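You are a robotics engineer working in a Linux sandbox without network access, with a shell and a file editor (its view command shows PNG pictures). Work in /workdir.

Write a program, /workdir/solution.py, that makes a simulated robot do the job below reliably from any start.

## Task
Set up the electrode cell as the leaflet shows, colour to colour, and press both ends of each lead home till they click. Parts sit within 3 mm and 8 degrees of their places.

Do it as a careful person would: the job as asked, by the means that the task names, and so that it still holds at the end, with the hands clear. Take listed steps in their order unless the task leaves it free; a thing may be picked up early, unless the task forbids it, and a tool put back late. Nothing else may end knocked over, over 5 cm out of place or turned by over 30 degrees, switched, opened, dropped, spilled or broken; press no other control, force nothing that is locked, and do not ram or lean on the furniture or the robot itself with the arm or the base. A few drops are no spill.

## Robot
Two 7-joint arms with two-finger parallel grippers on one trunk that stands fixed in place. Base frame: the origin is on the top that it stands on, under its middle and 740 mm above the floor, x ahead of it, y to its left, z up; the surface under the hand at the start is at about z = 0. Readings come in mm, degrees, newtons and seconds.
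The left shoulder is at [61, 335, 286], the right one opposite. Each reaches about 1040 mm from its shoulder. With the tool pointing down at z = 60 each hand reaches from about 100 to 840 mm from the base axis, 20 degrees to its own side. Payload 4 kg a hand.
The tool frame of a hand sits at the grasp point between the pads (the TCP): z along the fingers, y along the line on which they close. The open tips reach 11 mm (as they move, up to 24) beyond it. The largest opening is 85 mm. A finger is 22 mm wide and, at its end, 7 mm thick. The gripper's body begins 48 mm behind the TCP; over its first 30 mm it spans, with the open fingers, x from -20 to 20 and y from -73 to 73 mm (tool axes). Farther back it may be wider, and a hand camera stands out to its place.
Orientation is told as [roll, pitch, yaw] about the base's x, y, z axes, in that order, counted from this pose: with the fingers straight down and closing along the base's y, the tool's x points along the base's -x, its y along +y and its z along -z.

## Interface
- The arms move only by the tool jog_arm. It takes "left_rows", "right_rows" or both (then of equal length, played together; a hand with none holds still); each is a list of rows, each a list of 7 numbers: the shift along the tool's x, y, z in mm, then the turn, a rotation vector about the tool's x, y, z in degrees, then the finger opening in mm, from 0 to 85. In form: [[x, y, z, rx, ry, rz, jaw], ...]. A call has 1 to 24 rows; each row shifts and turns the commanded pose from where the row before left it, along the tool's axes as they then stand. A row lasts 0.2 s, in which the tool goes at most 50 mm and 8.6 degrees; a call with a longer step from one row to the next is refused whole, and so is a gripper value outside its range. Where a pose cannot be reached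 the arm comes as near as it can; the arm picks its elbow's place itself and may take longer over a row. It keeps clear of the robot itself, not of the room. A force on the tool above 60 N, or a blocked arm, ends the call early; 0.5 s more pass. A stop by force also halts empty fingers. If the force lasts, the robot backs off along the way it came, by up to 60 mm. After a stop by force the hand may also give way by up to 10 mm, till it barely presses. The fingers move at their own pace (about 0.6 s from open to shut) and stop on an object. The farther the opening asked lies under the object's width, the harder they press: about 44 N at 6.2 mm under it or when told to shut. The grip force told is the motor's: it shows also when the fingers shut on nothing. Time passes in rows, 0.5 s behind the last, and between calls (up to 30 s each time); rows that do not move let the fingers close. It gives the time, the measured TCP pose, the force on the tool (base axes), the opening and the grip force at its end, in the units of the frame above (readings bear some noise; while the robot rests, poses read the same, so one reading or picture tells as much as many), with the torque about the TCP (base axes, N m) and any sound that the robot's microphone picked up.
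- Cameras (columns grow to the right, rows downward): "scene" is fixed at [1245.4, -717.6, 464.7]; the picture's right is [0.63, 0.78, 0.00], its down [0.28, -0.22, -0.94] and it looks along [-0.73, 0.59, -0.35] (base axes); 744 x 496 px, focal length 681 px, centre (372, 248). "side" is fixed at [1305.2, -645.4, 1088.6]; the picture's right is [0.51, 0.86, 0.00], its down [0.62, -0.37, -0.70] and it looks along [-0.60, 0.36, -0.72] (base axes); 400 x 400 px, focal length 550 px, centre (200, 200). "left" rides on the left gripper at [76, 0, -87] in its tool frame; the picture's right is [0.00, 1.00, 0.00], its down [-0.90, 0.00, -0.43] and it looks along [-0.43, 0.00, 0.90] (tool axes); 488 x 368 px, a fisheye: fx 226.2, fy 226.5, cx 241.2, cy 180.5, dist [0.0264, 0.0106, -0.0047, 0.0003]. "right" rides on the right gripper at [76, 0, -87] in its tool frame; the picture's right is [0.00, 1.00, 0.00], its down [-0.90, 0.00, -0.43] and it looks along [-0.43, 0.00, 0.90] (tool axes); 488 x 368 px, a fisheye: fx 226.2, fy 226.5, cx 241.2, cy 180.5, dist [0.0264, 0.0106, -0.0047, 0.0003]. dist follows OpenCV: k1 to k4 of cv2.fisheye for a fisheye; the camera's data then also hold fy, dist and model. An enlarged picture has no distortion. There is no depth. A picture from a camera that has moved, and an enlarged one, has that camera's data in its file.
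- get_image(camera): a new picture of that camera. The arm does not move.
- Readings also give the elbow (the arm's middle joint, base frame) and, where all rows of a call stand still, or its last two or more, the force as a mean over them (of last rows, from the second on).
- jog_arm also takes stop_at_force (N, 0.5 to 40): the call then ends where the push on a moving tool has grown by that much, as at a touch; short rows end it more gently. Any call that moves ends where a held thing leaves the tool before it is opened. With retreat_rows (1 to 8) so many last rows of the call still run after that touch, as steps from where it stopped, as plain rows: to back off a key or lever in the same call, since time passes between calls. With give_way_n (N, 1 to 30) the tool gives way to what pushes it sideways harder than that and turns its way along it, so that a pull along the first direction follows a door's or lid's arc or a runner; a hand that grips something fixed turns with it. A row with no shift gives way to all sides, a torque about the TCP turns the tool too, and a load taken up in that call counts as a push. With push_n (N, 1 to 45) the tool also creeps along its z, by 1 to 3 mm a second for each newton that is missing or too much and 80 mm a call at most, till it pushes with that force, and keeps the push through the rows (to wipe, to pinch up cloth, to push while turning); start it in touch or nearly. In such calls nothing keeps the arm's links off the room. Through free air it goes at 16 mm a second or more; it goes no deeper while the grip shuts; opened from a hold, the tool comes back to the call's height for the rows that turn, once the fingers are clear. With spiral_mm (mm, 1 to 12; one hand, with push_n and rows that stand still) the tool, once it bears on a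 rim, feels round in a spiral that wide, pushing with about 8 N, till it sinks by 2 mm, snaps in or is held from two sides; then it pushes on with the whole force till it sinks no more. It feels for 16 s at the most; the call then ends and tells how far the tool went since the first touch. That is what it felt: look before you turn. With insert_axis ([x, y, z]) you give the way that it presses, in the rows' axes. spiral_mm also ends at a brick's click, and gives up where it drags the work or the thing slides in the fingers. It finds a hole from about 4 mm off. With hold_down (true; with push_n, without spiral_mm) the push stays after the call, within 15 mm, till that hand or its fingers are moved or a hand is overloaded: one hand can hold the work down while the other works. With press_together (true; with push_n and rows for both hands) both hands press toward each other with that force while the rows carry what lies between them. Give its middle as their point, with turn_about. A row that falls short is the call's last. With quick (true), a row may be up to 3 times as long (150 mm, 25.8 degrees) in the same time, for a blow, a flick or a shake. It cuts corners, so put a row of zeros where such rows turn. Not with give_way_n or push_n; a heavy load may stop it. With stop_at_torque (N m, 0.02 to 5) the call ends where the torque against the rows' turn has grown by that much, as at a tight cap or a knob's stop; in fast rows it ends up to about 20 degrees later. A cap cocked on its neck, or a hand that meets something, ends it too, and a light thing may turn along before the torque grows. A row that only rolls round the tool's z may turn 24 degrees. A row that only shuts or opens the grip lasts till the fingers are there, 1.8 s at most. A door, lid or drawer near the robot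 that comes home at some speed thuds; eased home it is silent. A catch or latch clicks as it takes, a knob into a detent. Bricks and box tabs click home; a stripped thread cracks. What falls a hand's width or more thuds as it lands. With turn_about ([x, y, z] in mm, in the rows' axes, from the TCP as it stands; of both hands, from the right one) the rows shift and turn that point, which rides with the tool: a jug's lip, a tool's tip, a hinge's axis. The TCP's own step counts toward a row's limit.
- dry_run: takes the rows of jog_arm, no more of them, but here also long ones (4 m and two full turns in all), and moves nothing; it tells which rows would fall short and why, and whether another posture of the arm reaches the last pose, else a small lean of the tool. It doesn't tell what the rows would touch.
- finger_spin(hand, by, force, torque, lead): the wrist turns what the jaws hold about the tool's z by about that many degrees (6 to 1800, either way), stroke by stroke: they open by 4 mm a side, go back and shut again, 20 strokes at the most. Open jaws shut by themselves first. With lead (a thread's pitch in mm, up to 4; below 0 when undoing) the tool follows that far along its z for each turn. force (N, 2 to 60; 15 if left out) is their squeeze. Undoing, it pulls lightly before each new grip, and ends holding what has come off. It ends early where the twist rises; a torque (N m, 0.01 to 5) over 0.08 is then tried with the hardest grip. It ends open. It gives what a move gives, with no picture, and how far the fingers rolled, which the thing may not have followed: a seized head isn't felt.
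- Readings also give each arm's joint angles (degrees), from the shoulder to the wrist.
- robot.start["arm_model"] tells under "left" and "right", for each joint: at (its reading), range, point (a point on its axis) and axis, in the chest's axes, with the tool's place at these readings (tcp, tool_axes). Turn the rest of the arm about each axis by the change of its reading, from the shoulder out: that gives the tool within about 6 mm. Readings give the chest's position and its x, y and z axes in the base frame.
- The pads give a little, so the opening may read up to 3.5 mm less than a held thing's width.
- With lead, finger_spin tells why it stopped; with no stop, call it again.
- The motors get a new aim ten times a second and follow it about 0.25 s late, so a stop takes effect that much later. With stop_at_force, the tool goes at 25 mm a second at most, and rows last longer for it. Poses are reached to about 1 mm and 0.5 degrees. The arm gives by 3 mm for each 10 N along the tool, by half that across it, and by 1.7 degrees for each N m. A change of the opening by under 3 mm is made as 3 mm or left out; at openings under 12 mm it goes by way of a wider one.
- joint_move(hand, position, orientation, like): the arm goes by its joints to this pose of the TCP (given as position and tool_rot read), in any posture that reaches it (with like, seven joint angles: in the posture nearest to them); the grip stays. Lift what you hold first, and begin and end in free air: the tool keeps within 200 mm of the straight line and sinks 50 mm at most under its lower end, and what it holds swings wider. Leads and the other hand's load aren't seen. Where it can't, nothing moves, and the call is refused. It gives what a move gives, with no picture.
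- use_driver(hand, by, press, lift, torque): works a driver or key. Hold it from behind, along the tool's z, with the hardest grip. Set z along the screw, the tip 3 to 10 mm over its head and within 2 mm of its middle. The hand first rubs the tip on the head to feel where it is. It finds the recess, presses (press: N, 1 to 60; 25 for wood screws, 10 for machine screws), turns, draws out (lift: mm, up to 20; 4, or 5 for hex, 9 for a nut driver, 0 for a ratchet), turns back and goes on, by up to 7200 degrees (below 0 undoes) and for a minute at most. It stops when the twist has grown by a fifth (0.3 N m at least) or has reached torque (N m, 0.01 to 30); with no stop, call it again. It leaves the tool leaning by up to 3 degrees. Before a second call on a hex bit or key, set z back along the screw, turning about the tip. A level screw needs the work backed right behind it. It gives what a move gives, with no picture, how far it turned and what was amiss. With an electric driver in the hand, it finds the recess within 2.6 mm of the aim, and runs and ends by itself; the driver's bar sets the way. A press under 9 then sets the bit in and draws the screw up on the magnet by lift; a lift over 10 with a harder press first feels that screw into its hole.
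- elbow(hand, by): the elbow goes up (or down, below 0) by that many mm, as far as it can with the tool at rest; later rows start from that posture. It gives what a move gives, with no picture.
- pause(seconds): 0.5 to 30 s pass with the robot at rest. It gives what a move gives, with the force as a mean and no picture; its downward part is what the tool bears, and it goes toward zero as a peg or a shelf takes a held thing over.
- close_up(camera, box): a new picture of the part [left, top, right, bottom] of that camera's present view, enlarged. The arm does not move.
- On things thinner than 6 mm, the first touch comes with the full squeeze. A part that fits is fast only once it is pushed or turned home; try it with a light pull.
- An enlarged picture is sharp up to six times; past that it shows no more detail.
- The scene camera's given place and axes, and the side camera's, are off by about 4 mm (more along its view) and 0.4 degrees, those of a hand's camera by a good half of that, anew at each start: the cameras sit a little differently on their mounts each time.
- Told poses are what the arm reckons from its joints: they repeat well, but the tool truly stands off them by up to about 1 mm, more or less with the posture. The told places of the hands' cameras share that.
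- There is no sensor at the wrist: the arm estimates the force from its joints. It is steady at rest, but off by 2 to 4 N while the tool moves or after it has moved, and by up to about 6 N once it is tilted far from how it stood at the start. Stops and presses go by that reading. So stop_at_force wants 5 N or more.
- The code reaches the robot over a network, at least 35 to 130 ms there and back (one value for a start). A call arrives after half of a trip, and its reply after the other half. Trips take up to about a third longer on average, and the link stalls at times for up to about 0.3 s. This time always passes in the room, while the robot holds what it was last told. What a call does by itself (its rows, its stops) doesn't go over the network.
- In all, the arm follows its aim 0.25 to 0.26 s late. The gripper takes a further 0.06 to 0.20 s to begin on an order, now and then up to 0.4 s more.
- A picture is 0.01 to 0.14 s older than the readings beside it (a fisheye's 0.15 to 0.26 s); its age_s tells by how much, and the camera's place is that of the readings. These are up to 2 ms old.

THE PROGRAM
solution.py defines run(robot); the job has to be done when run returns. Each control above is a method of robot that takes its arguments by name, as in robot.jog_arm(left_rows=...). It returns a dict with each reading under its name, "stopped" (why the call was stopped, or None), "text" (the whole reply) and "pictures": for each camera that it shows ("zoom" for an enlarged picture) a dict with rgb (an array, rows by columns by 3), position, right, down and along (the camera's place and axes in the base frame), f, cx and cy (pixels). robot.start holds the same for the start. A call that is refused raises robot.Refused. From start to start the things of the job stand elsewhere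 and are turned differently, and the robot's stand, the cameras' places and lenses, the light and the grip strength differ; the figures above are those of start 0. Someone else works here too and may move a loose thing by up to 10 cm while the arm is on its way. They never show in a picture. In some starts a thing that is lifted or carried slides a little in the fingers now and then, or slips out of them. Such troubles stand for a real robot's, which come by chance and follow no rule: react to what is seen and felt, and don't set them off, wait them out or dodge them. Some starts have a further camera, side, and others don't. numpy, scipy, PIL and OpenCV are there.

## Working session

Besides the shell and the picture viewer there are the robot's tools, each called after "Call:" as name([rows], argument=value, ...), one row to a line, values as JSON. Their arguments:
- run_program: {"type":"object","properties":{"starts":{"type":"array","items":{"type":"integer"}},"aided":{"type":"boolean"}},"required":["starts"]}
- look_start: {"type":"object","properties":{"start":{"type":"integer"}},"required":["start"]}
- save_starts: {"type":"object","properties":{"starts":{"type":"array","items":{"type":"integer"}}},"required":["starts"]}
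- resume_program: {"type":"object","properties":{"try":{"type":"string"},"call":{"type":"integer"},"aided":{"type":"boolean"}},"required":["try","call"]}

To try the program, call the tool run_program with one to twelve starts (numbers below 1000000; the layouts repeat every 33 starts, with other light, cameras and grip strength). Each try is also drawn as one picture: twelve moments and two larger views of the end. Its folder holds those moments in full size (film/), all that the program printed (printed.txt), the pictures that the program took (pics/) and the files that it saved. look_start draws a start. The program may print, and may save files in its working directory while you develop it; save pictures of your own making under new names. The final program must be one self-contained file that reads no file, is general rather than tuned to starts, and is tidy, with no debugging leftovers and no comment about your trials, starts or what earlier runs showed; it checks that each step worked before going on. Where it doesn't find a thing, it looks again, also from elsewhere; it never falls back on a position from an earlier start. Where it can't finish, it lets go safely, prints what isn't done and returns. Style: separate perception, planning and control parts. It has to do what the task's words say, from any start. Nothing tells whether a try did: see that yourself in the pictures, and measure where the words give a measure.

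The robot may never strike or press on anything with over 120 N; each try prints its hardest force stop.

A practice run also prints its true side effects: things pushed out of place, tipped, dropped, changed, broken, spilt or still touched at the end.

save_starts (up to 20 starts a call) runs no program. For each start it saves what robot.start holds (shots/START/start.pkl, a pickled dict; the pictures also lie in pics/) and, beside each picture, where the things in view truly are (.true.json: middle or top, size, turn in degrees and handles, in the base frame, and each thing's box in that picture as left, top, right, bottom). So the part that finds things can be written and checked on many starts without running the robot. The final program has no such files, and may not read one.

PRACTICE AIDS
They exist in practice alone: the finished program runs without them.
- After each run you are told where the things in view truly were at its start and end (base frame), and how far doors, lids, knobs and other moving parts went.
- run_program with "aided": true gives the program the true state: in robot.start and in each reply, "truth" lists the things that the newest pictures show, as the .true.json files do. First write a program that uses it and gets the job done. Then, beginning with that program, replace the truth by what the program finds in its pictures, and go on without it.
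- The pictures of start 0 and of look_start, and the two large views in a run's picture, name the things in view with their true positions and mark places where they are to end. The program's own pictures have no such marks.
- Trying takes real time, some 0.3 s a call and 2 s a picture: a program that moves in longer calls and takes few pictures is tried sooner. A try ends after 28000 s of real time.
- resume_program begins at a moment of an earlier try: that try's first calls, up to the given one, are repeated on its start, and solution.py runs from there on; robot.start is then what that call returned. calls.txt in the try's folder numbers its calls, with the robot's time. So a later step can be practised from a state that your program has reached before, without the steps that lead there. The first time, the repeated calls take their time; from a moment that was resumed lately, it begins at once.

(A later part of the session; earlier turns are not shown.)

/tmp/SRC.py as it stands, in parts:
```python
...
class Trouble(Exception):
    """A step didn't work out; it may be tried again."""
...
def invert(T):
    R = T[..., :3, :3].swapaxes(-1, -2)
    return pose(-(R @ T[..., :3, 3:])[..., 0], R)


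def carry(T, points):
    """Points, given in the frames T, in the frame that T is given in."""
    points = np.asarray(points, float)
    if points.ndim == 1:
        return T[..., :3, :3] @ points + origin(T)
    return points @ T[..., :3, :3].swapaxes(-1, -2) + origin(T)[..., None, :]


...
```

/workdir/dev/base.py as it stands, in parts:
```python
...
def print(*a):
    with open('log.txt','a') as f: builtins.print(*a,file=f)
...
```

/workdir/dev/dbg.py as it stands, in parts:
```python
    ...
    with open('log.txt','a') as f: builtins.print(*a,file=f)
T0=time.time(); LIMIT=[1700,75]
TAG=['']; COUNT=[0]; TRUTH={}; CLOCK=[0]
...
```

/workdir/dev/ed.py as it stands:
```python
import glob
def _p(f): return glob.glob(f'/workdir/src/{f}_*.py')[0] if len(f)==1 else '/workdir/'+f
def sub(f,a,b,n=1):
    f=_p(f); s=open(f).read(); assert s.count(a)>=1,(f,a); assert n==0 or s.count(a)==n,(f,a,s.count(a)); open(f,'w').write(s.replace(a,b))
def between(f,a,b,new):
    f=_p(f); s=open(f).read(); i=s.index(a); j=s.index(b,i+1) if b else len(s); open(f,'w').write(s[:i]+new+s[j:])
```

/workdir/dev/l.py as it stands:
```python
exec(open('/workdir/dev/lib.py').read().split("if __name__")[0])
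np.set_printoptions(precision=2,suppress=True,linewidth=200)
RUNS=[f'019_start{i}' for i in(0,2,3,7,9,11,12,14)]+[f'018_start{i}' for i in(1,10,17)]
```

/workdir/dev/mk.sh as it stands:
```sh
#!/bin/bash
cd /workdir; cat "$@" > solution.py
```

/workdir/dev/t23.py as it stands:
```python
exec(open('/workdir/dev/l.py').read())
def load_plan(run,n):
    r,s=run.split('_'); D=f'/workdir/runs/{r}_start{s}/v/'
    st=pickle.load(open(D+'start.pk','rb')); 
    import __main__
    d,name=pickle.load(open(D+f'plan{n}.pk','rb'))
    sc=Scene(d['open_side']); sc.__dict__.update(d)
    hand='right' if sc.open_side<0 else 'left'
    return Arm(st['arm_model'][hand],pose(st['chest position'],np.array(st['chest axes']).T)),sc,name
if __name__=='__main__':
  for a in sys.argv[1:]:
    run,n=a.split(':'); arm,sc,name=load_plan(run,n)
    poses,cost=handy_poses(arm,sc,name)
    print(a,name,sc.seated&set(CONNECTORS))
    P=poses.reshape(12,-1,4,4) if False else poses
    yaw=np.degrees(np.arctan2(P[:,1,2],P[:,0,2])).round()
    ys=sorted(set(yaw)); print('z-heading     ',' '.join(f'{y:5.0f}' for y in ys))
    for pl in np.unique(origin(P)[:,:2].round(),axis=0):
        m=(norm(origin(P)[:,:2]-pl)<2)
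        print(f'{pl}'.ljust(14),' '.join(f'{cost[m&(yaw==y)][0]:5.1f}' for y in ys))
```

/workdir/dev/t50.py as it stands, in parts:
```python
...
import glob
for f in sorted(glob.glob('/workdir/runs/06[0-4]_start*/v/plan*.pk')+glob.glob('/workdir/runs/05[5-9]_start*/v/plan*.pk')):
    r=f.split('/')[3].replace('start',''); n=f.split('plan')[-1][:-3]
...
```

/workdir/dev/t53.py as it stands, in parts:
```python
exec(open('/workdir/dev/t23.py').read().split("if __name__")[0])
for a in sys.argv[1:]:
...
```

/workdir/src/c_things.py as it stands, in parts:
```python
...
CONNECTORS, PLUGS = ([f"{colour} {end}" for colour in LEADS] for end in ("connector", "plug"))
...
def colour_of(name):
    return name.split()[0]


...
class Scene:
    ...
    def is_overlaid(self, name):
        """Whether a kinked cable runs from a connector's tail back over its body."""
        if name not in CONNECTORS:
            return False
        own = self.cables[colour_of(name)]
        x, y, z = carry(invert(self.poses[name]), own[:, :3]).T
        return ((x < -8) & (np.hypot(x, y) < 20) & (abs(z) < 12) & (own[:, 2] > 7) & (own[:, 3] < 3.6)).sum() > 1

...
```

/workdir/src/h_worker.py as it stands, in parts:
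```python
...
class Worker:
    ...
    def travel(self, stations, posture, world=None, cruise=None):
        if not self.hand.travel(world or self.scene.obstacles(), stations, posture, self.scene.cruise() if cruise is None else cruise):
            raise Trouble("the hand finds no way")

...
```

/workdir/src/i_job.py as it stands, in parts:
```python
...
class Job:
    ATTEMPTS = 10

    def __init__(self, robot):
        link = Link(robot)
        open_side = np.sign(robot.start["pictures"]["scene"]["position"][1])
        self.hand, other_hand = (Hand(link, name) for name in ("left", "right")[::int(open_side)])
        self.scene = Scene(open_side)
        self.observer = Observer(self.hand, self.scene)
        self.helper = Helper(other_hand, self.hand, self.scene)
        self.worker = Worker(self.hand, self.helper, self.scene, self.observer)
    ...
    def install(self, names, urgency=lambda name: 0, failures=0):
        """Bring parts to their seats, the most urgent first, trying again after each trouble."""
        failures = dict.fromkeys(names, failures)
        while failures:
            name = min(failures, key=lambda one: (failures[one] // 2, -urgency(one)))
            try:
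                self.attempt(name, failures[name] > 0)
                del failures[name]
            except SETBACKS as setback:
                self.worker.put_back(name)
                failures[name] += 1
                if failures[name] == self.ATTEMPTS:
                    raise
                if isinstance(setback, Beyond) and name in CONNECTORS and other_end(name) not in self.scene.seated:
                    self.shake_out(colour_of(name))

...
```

```bash
cd /workdir && cat > dev/t54.py <<'EOF'
exec(open('/workdir/dev/t23.py').read().split("if __name__")[0])
import glob
N=0
for f in sorted(glob.glob('/workdir/runs/06[05]_start*/v/plan*.pk')+glob.glob('/workdir/runs/05[5-9]_start*/v/plan*.pk')):
    r=f.split('/')[3].replace('start',''); n=f.split('plan')[-1][:-3]
    try: arm,sc,name=load_plan(r,n)
    except Exception as e: continue
    if name not in CONNECTORS or name not in sc.poses or colour_of(name) not in sc.cables: continue
    own=sc.cables[colour_of(name)]; x,y,z=carry(invert(sc.poses[name]),own[:,:3]).T; m=(x<-8)&(np.hypot(x,y)<20)&(abs(z)<12)&(own[:,3]<3.6); N+=1
    if m.sum() and not (own[m,2]>7).sum()>1: print(r,n,name[:5],np.sort(own[m,2]).round(1))
print(N)
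EOF
python3 dev/t54.py
```

```text
055_104 474 green [2.5]
055_73 359 blue  [1. 1. 1. 1.]
055_76 719 blue  [1.  1.  1.  1.  1.  1.  1.  1.  2.5 2.5 2.5]
055_76 998 blue  [1.  1.  1.  1.  1.  1.  2.5]
055_86 720 red c [19.]
060_116 547 red c [4. 4. 4. 4. 4. 4. 4.]
060_119 554 red c [1.]
060_130 812 green [7.  7.  7.  8.5]
060_130 839 green [7.]
065_115 1250 red c [5.5 5.5 5.5 5.5 5.5 7.  7.  7.  7.  7.  7. ]
186
```

```bash
cd /workdir && python3 - <<'EOF'
exec(open('/workdir/dev/ed.py').read())
sub('c','(own[:, 2] > 7) & (own[:, 3] < 3.6)).sum() > 1','(own[:, 2] > 5) & (own[:, 3] < 3.6)).sum() > 1')
sub('h','''            raise Trouble("the hand finds no way")''','''            self.scene.misses.append(stations[-1])
            raise Trouble("the hand finds no way")''')
sub('i','''    ATTEMPTS = 10
''','''    ATTEMPTS = 10                       # for each part
    PATIENCE = 2600                     # seconds after which nothing is tried again
''')
sub('i','if failures[name] == self.ATTEMPTS:','if failures[name] == self.ATTEMPTS or self.hand.link.readings["clock"] > self.PATIENCE:')
EOF
cat src/g_observer.py; grep -n "clock" src/*.py
```

```text
FINE = (3.0, 2.2, 1.6, 1.2, 1.0)        # how far from an outline its edge is sought, in each round of a close fit
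IN_PADS = (1.5, 0.5, 0.7, 0.4, 2, 1)    # how far a part may be from where it was gripped


class Sighting:
    """Pictures of a held end of a lead and its seat, each moved so that it shows the seat where that is believed to be."""

    def __init__(self, scene, name, part, fingers):
        sort, host = sort_of(name), SEATS[name][0]
        self.host_model = [RINGS[colour_of(name)]] if sort == "plug" else KINDS[host].model
        self.host_pose, self.target = scene.poses[host], carry(scene.seat(name), (HANDLING[sort].mouth + 14) * Z)
        self.marks = carry(part, KINDS[name].model[0][0]), carry(self.host_pose, self.host_model[0][0])
        self.screen, self.body = fingers + scene.solids(scene.seated - {host}), placed(part, KINDS[name].solids)
        self.views = []

    def add(self, view):
        """Use a view if it shows both; tells how far it was moved."""
        view.screen = self.screen + self.body
        found, share = fit(self.host_model, [view], self.host_pose, (3, 3, 3, 0.01, 0.01, 0.01), (7.0, 5.0, 4.0, *FINE), count=80)
        view.screen = self.screen
        if share < 0.4 or view.shows(self.marks[0]).mean() < 0.3:
            return np.zeros(3)
        view.move(origin(self.host_pose - found))
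        self.views.append(view)
        return origin(self.host_pose - found)

    def likeness(self, ways):
        """How nearly the least like of the views runs along each of these ways."""
        return np.min([abs(ways @ unit(view.eye - self.target)) for view in self.views] or [np.zeros(len(ways))], 0)

    def is_crossed(self):
        return bool(self.views) and self.likeness(unit([view.eye - self.target for view in self.views])).min() < 0.8

    def dislike(self, ways):
        """How little a further view from each of these ways would add."""
        eyes = self.target + 270 * ways[:, None]
        return 6 * self.likeness(ways) ** 2 + 8 * sum(Obstacles(self.screen).hides(m + 0 * eyes, eyes).mean(1) for m in self.marks)


class Observer:
    """Takes a hand's camera where it is needed, and keeps the scene up to date."""

    TILES = ((520, 140), (180, 140), (860, 140), (700, -110))       # ahead, and toward the open side

    def __init__(self, hand, scene):
        self.hand, self.scene, self.scene_camera = hand, scene, SceneCamera(hand.link)
        self.calibrated, self.end_views = False, []

    def stand_over(self, target, distance, steepness, **wishes):
        hand, world = self.hand, self.scene.obstacles()
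        for scale in (1.0, 1.35, 1.8):
            for tool, posture in plan_view(hand.arm, world, hand.joints, target, distance * scale, steepness, **wishes):
                if hand.travel(world, [tool], posture, self.scene.cruise()):
                    return
        raise Trouble("there is no place to look from")

    def look(self, target, radius, distance=200.0, steepness=(75, 90, 60, 45), **wishes):
        self.stand_over(target, distance, steepness, **wishes)
        return self.hand.picture(target, radius)

    def survey(self, steepness=(90, 75, 60)):
        """Pictures of the whole table."""
        views = []
        for x, y in self.TILES:
            target = np.array([x, y * self.scene.open_side, 0.0])
            with suppress(Trouble):
                self.stand_over(target, 520, steepness, spare=340)
                if not self.scene.poses and not views:
                    self.hand.cast = self.hand.link.colour_cast(self.hand.name)
                views.append(self.hand.picture(target, 290))
        return views

    def calibrate(self):
        """Learn the camera's true place by rolling the hand over the ring."""
        hand, world, series = self.hand, self.scene.obstacles(), []
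        ring = self.scene.poses["potentiostat"] @ pose(RING + 11 * Z)
        hand.grip(30)
        for height in (250, 95):
            tools = pose(origin(ring) + height * Z, DOWN @ turn(Z, np.arange(0, 360, 15)))
            postures, cost = hand.arm.best_postures(tools[:, None], world)
            cost += 3 * abs(postures[:, 6])
            for i in cheapest(cost)[:3]:
                if hand.travel(world, [tools[i]], postures[i]):
                    series.append([sighting for roll in (-110, 0, 110) for sighting in self.spot_ring(ring, tools[i] @ spin(Z, roll))])
                    break
        if max(map(len, series), default=0) < 2:
            raise Trouble("the ring doesn't show from above")
        hand.correction, self.calibrated = calibrate(series, ring[2, 3]), True

    def spot_ring(self, ring, tool):
        """The hand's pose and the place at which its camera sees the top of the ring from there, if it does."""
        model = [(corners - RING - 11 * Z, look) for corners, look in KINDS["potentiostat"].model[:2]]
        self.hand.go(tool)
        views, spread, steps = [self.hand.picture(origin(ring), 55)], (5, 5, 5, 0.3, 0.3, 0.01), np.arange(-14, 15, 7)
        T, share = fit(model, views, best_fit(model, views, ring @ pose(block(steps, steps, [0])), spread, 7)[0], spread, FINE)
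        return [(self.hand.pose, origin(T))] if share > 0.45 else []

    def align_scene_camera(self):
        """Move the scene camera so that it sees the potentiostat where the hand's camera does."""
        camera, T = self.scene_camera, self.scene.poses["potentiostat"]
        view = camera.picture(carry(T, [70, -30, 60]), 110)
        guesses = T @ pose(block([-8, 0, 8], [0], [-8, 0, 8]))
        found, share = best_fit(FRONT, [view], guesses, (6, 6, 6, 0.01, 0.01, 0.01), 10)
        if share > 0.25:
            camera.correction = pose(origin(T - found)) @ camera.correction

    def sketch(self, names, views, area=TABLE):
        """Note roughly where these things are."""
        for name in names:
            self.scene.poses.pop(name, None)
        for name in names:
            for T in self.candidates(name, views, area)[:1]:
                self.scene.note(name, T)

    def candidates(self, name, views, area=TABLE):
        """Where the views may show a thing, best first, but not where another is known to be."""
        rivals = [middle(other, T) for other, T in self.scene.poses.items()
                  if other != name and name != "holder"
                  and (other in self.scene.seated or "electrode" in other or other in ("potentiostat", "lid"))]
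        found = [T for T, share in self.scene.search(name, views, area)
                 if share > 0.6 * KINDS[name].enough and all(norm(middle(name, T) - rival) > 14 for rival in rivals)]
        plugs = [self.scene.poses[other] for other in PLUGS if other in self.scene.poses and name in CONNECTORS]
        return sorted(found, key=lambda T: any(gap(T, other)[0] < 18 for other in plugs))     # a plug passes for a connector

    def inspect(self, name, T, sides=1):
        """Look closely where a thing may be, from so many sides if it doesn't show. If it is there,
        measure its pose from two sides and note it."""
        kind, seen = self.scene.kinds[name], []
        distance, spare = max(200.0, 2.6 * kind.size), min(kind.size + 5, 60)
        for _ in range(sides + 1):
            target = middle(name, T)
            views = [self.look(target, kind.size + 25, distance, avoid=seen, spare=spare)]
            found, share = max([fit(kind.model, views, T, self.freedom(name, T), (5.0, 4.0, *FINE)),
                                *self.scene.search(name, views, around(target, kind.size + 30), 3)], key=lambda one: one[1])
            if share > 0.8 * kind.enough:
                T = found
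                if norm(middle(name, T) - target) < 20:
                    break
            else:
                seen.append(views[0].eye - target)
                if len(seen) == sides:
                    return False
        views.append(self.look(middle(name, T), kind.size + 20, distance, (65, 80, 50), avoid=[views[0].eye - target], spare=spare))
        T = fit(kind.model, views, T, self.freedom(name, T), (5.0, 4.0, *FINE))[0]
        play = ((1, 1, 0.3, 0.2, 0.2, 0.5), FINE[1:]) if self.calibrated else ((6, 6, 3, 0.5, 0.5, 1), (12, 10, 8, 6, 5, 4, *FINE))
        share = np.mean([fit(kind.model, [view], T, *play)[1] for view in views])
        if share > kind.enough:
            self.scene.note(name, T)
        return share > kind.enough

    def look_round(self, place, count, steepness=(60, 75, 45), **wishes):
        """Wide views of a place from so many sides, as far as the hand gets there; the first of three is steep."""
        views, bulky = [], self.scene.solids(["potentiostat", "holder", "leaflet", "glass", "lid"])
        for slopes in ((75, 90, 60, 45), steepness, steepness)[-count:]:
            with suppress(Trouble):
                views.append(self.look(place, 110, 250, slopes, avoid=[view.eye - place for view in views], spare=30, **wishes))
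                views[-1].screen = bulky + placed(self.hand.pose, [FINGERS])
        return views

    def inspect_end(self, name, place):
        """Look round a place and note the cables there; and the end of a lead, if it is there."""
        scene, colour = self.scene, colour_of(name)
        for _ in range(2):
            self.end_views = self.look_round(place, 3)
            if len(self.end_views) < 2:
                return False
            scene.cables = {lead: coloured_places(lead, self.end_views) for lead in LEADS}
            if name not in scene.find_ends(colour, self.end_views):
                return False
            place, aimed_at = origin(scene.poses[name]), place
            if norm(place - aimed_at) < 45:
                break
        T = scene.poses[name]
        if name in CONNECTORS and abs(bore_vote(T, colour, self.end_views)) < 0.9:
            self.end_views += self.look_round(place, 1, (45, 60), dislike=lambda ways: 20 * (1 - abs(ways @ axis(T, 2))))
            scene.find_ends(colour, self.end_views)
        return True

    def inspect_cord(self, name):
        """Follow the cable from the end that was inspected last."""
        farther_on = self.scene.cord(name, self.end_views).places[20]
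        return self.scene.cord(name, self.end_views + self.look_round(farther_on, 2))

    @staticmethod
    def freedom(name, T):
        """How far a rough pose may be off: what stands keeps its height and stays upright."""
        return (3, 3, 3, 8, 8, 8) if abs(T[2, 2]) < 0.99 else (3, 3, 0.7, 0.2, 0.2, 4)

    def clues(self, name):
        """Where a thing may be, and from how many sides to look there: where it was last seen, then
        round there, then all over the table."""
        scene = self.scene
        if name in scene.poses:
            last = scene.poses[name]
            yield last, 1
            scene.lose(name, origin(last))
        if name in scene.hints:
            place = scene.hints.pop(name)
            nearby = self.look(place, 190, 380, (90, 75, 60), spare=150)
            yield from zip(self.candidates(name, [nearby], around(place, 220)), (2, 1, 1))
            if sort_of(name) in TAILS:
                yield pose(place), 1
        for steepness in ((90, 75, 60), (60, 75, 45)):
            yield from zip(self.candidates(name, self.survey(steepness)), (3, 2, 1, 1))

    def locate(self, name):
        tried = []
        for T, sides in self.clues(name):
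            with suppress(Trouble):
                if sort_of(name) not in TAILS:
                    if self.inspect(name, T, sides):
                        return
                elif sum(norm(origin(T) - place) < 30 for place in tried) < (1 if sides < 3 else 2):
                    tried.append(origin(T))
                    if self.inspect_end(name, origin(T)):
                        return
        raise Beyond(f"the {name} isn't found")

    def locate_glass(self):
        """The glass looks quite different if it has fallen over; its ends then differ only by the thickness of its floor."""
        scene, kinds, hints = self.scene, [KINDS["glass"], FALLEN_GLASS], dict(self.scene.hints)
        for kind in kinds if is_upright(scene.poses.get("glass", pose())) else kinds[::-1]:
            scene.kinds["glass"], scene.hints = kind, dict(hints)
            with suppress(Trouble):
                self.locate("glass")
                break
        else:
            raise Trouble("the glass isn't found")
        T = scene.poses["glass"]
        if kind is FALLEN_GLASS:
            views = [self.look(carry(T, end * Z) + 30 * Z, 40, 170, (90, 75, 60), dislike=lambda ways: 30 * abs(ways @ axis(T, 2)))
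                     for end in (0, 60)]
            fits = [fit(kind.model, views, guess, (3, 3, 1, 2, 2, 2), (4.0, *FINE)) for guess in (T, T @ pose(60 * Z, turn(X, 180)))]
            scene.note("glass", max(fits, key=lambda found: found[1])[0])

    def refine(self, name, target=None, radius=None):
        """Correct a thing's pose by a picture from where the hand is; tells whether it shows there."""
        kind, T = self.scene.kinds[name], self.scene.poses[name]
        view = self.hand.picture(middle(name, T) if target is None else target, radius or kind.size + 10)
        spread = (1.5, 1.5, 0.3, 0.3, 0.3, 2)
        T, share = fit(kind.model, [view], T, spread, FINE)
        if share > 0.6 * kind.enough:
            self.scene.note(name, T)
        return share > 0.6 * kind.enough

    def find_sockets(self):
        """Correct the potentiostat's pose by a look at its front."""
        T, seen = self.scene.poses["potentiostat"], []
        target = carry(T, [SOCKETS["red"], -60, 48])
        for _ in range(3):
            view = self.look(target, 95, 250, (45, 60), avoid=seen, spare=60,
                             dislike=lambda ways: (angle(ways, Z - 1.5 * axis(T, 1)) / 25) ** 2)
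            guesses = T @ pose(block([0], [-5, 5, 15], [0]))
            found, share = best_fit(FRONT, [view], guesses, (5, 5, 0.3, 0.05, 0.05, 3), 8)
            if share > 0.35:
                return self.scene.note("potentiostat", found)
            seen.append(view.eye - target)
        self.locate("potentiostat")

    def look_into_glass(self):
        """Note where the glass in the ring is, and the magnet in it; tells which of them are there."""
        scene, seat = self.scene, self.scene.seat("glass")
        view = self.look(origin(seat), 48, 200, (90, 80), spare=80)
        glass, share = fit(GLASS_FLOOR, [view], seat, (1, 1, 1, 0.1, 0.1, 0.01), FINE)
        if share < 0.3 or gap(glass, seat)[0] > 4:
            return []
        scene.note("glass", pose(origin(glass) * [1, 1, 0] + seat[2, 3] * Z, seat[:3, :3]))
        places = scene.seat("magnet") @ pose(block([-10, 0, 10], [-10, 0, 10], [0]))
        flat, on_rim = (rest.attitude for rest in KINDS["magnet"].rests)
        on_rim = (places[:, None] @ spin(Z, np.arange(0, 180, 45)) @ on_rim).reshape(-1, 4, 4)
        magnet, share = max((best_fit(MAGNET_IN_GLASS, [view], guesses, (5, 5, 0.1, 0.01, 0.01, 20), 7)
                             for guesses in (places @ flat, on_rim)), key=lambda found: found[1])
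        if share < 0.42:
            return ["glass"]
        scene.note("magnet", magnet)
        return ["glass", "magnet"]

    def side_views(self, target):
        """A picture of a place on the cell from the side, moved so that it shows the lid where that is; none if it doesn't show."""
        view, lid = self.scene_camera.picture(target - 30 * Z, 65), self.scene.poses["lid"]
        found, share = fit(KINDS["lid"].model, [view], lid, (3, 3, 3, 0.01, 0.01, 0.01), (5.0, 4.0, *FINE))
        view.move(origin(lid - found))
        return [view] if share > 0.25 else []

    def check(self, name):
        """Look, from several sides if need be, whether a part is in its seat, and note its pose if so."""
        if name in ("glass", "magnet"):
            return name in self.look_into_glass()
        kind, seat, sort, seen = KINDS[name], self.scene.seat(name), sort_of(name), []
        if sort == "connector" and name in self.scene.poses and is_upright(self.scene.poses[name]):
            seat = pose(origin(seat), frame(axis(seat, 2), axis(self.scene.poses[name], 0)))
        target, model = middle(name, seat), kind.model[:2] if sort == "plug" else kind.model
        spread, leeway = ((3, 3, 2, 3, 3, 0.01), 8) if sort == "connector" else ((1.5, 1.5, 1.5, 2, 2, 2), 3.5)
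        guesses = seat @ pose(block([0], [0], {"plug": [0, 4, 8], "connector": [0, 6, 12, 18]}.get(sort, [0])))     # an end may stand proud
        for _ in range(3):
            view = self.look(target, kind.size + 15, 200, (60, 75, 45), avoid=seen, spare=min(kind.size, 40))
            views = [view, *self.side_views(target)] if sort == "connector" else [view]
            T, share = max((fit(model, views, guess, spread, (5.0, 4.0, *FINE), seat[:3, :3]) for guess in guesses),
                           key=lambda found: found[1])
            if share > 0.75 * kind.enough and gap(T, guesses)[0].min() < leeway and gap(T, seat)[1] < 8:
                self.scene.note(name, T)
                return True
            seen.append(view.eye - target)
        return False

    def in_hand(self, name, held):
        """How a part lies in the tool frame, as it is seen between the fingers."""
        kind, tool = KINDS[name], self.hand.pose
        view = self.hand.picture(middle(name, tool @ held), kind.size + 15)
        if sort_of(name) == "electrode":
            self.refine("lid", origin(self.scene.seat(name)) - 14 * Z, 45)
        return invert(tool) @ fit(kind.model, [view], tool @ held, IN_PADS, FINE, tool[:3, :3])[0]

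    def sight(self, name, held, helper):
        """How the end of a lead lies in the tool frame, going by where pictures from several sides show it against
        its seat. The cable may have swung it in the fingers."""
        hand, model, tool, seen = self.hand, KINDS[name].model, self.hand.pose, []
        part = tool @ held
        sighting = Sighting(self.scene, name, part, placed(tool, finger_solids(hand.opening)))
        own_view, views = hand.picture(sighting.target, 45), sighting.views
        moved = sighting.add(own_view)
        if name in CONNECTORS and bore_vote(fit(model, [own_view], part, IN_PADS, FINE)[0], colour_of(name), [own_view]) < -1.4:
            raise Trouble(f"the {name} is upside down")
        sighting.add(self.scene_camera.picture(sighting.target, 45))
        while name in CONNECTORS and not sighting.is_crossed() and len(seen) < 3:
            view = helper.look(sighting.target, avoid=seen, dislike=sighting.dislike)
            if view is None:
                break
            seen.append(view.eye - sighting.target)
            sighting.add(view)
        if not sighting.is_crossed() and own_view not in views:
            views.append(own_view)
        if not sighting.is_crossed():
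            return invert(tool) @ fit(model, views, shifted(part, moved), IN_PADS, FINE, tool[:3, :3])[0]
        near, share = fit(model, views, part, (2.5, 2, 2.5, 1, 6, 1), (4.0, *FINE), tool[:3, :3])
        x, z, swing = grid([-4, 4], [-4, 4], [-36, -18, 0, 18, 36])
        pads = tool @ pose((tip_reach(hand.opening) - 5) * Z)
        guesses = pads @ pose(np.c_[x, 0 * x, z], turn(Y, swing)) @ invert(pads) @ part
        swung, swung_share = best_fit(model, views, guesses, (3, 2, 3, 1, 10, 1), 4, tool[:3, :3])
        return invert(tool) @ (swung if swung_share > 1.4 * share + 0.08 else near)
src/i_job.py:156:                if failures[name] == self.ATTEMPTS or self.hand.link.readings["clock"] > self.PATIENCE:
```

```bash
cd /workdir && grep -n "SETBACKS =" src/*.py; sed -i 's/LIMIT=\[1700,75\]/LIMIT=[1700,70]/' dev/dbg.py && dev/mk.sh src/*.py dev/dbg.py; rm -rf /tmp/src_067; cp -r src /tmp/src_067; python3 -c "
import ast;ast.parse(open('solution.py').read())"; wc -l solution.py; df -h /workdir | tail -1; nproc
```

```text
src/a_geometry.py:35:SETBACKS = (Trouble, ValueError, LookupError, cv2.error)        # the others come of a picture too poor to work with
2804 solution.py
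/dev/vda        252G   14G   68G  17% /
2
```

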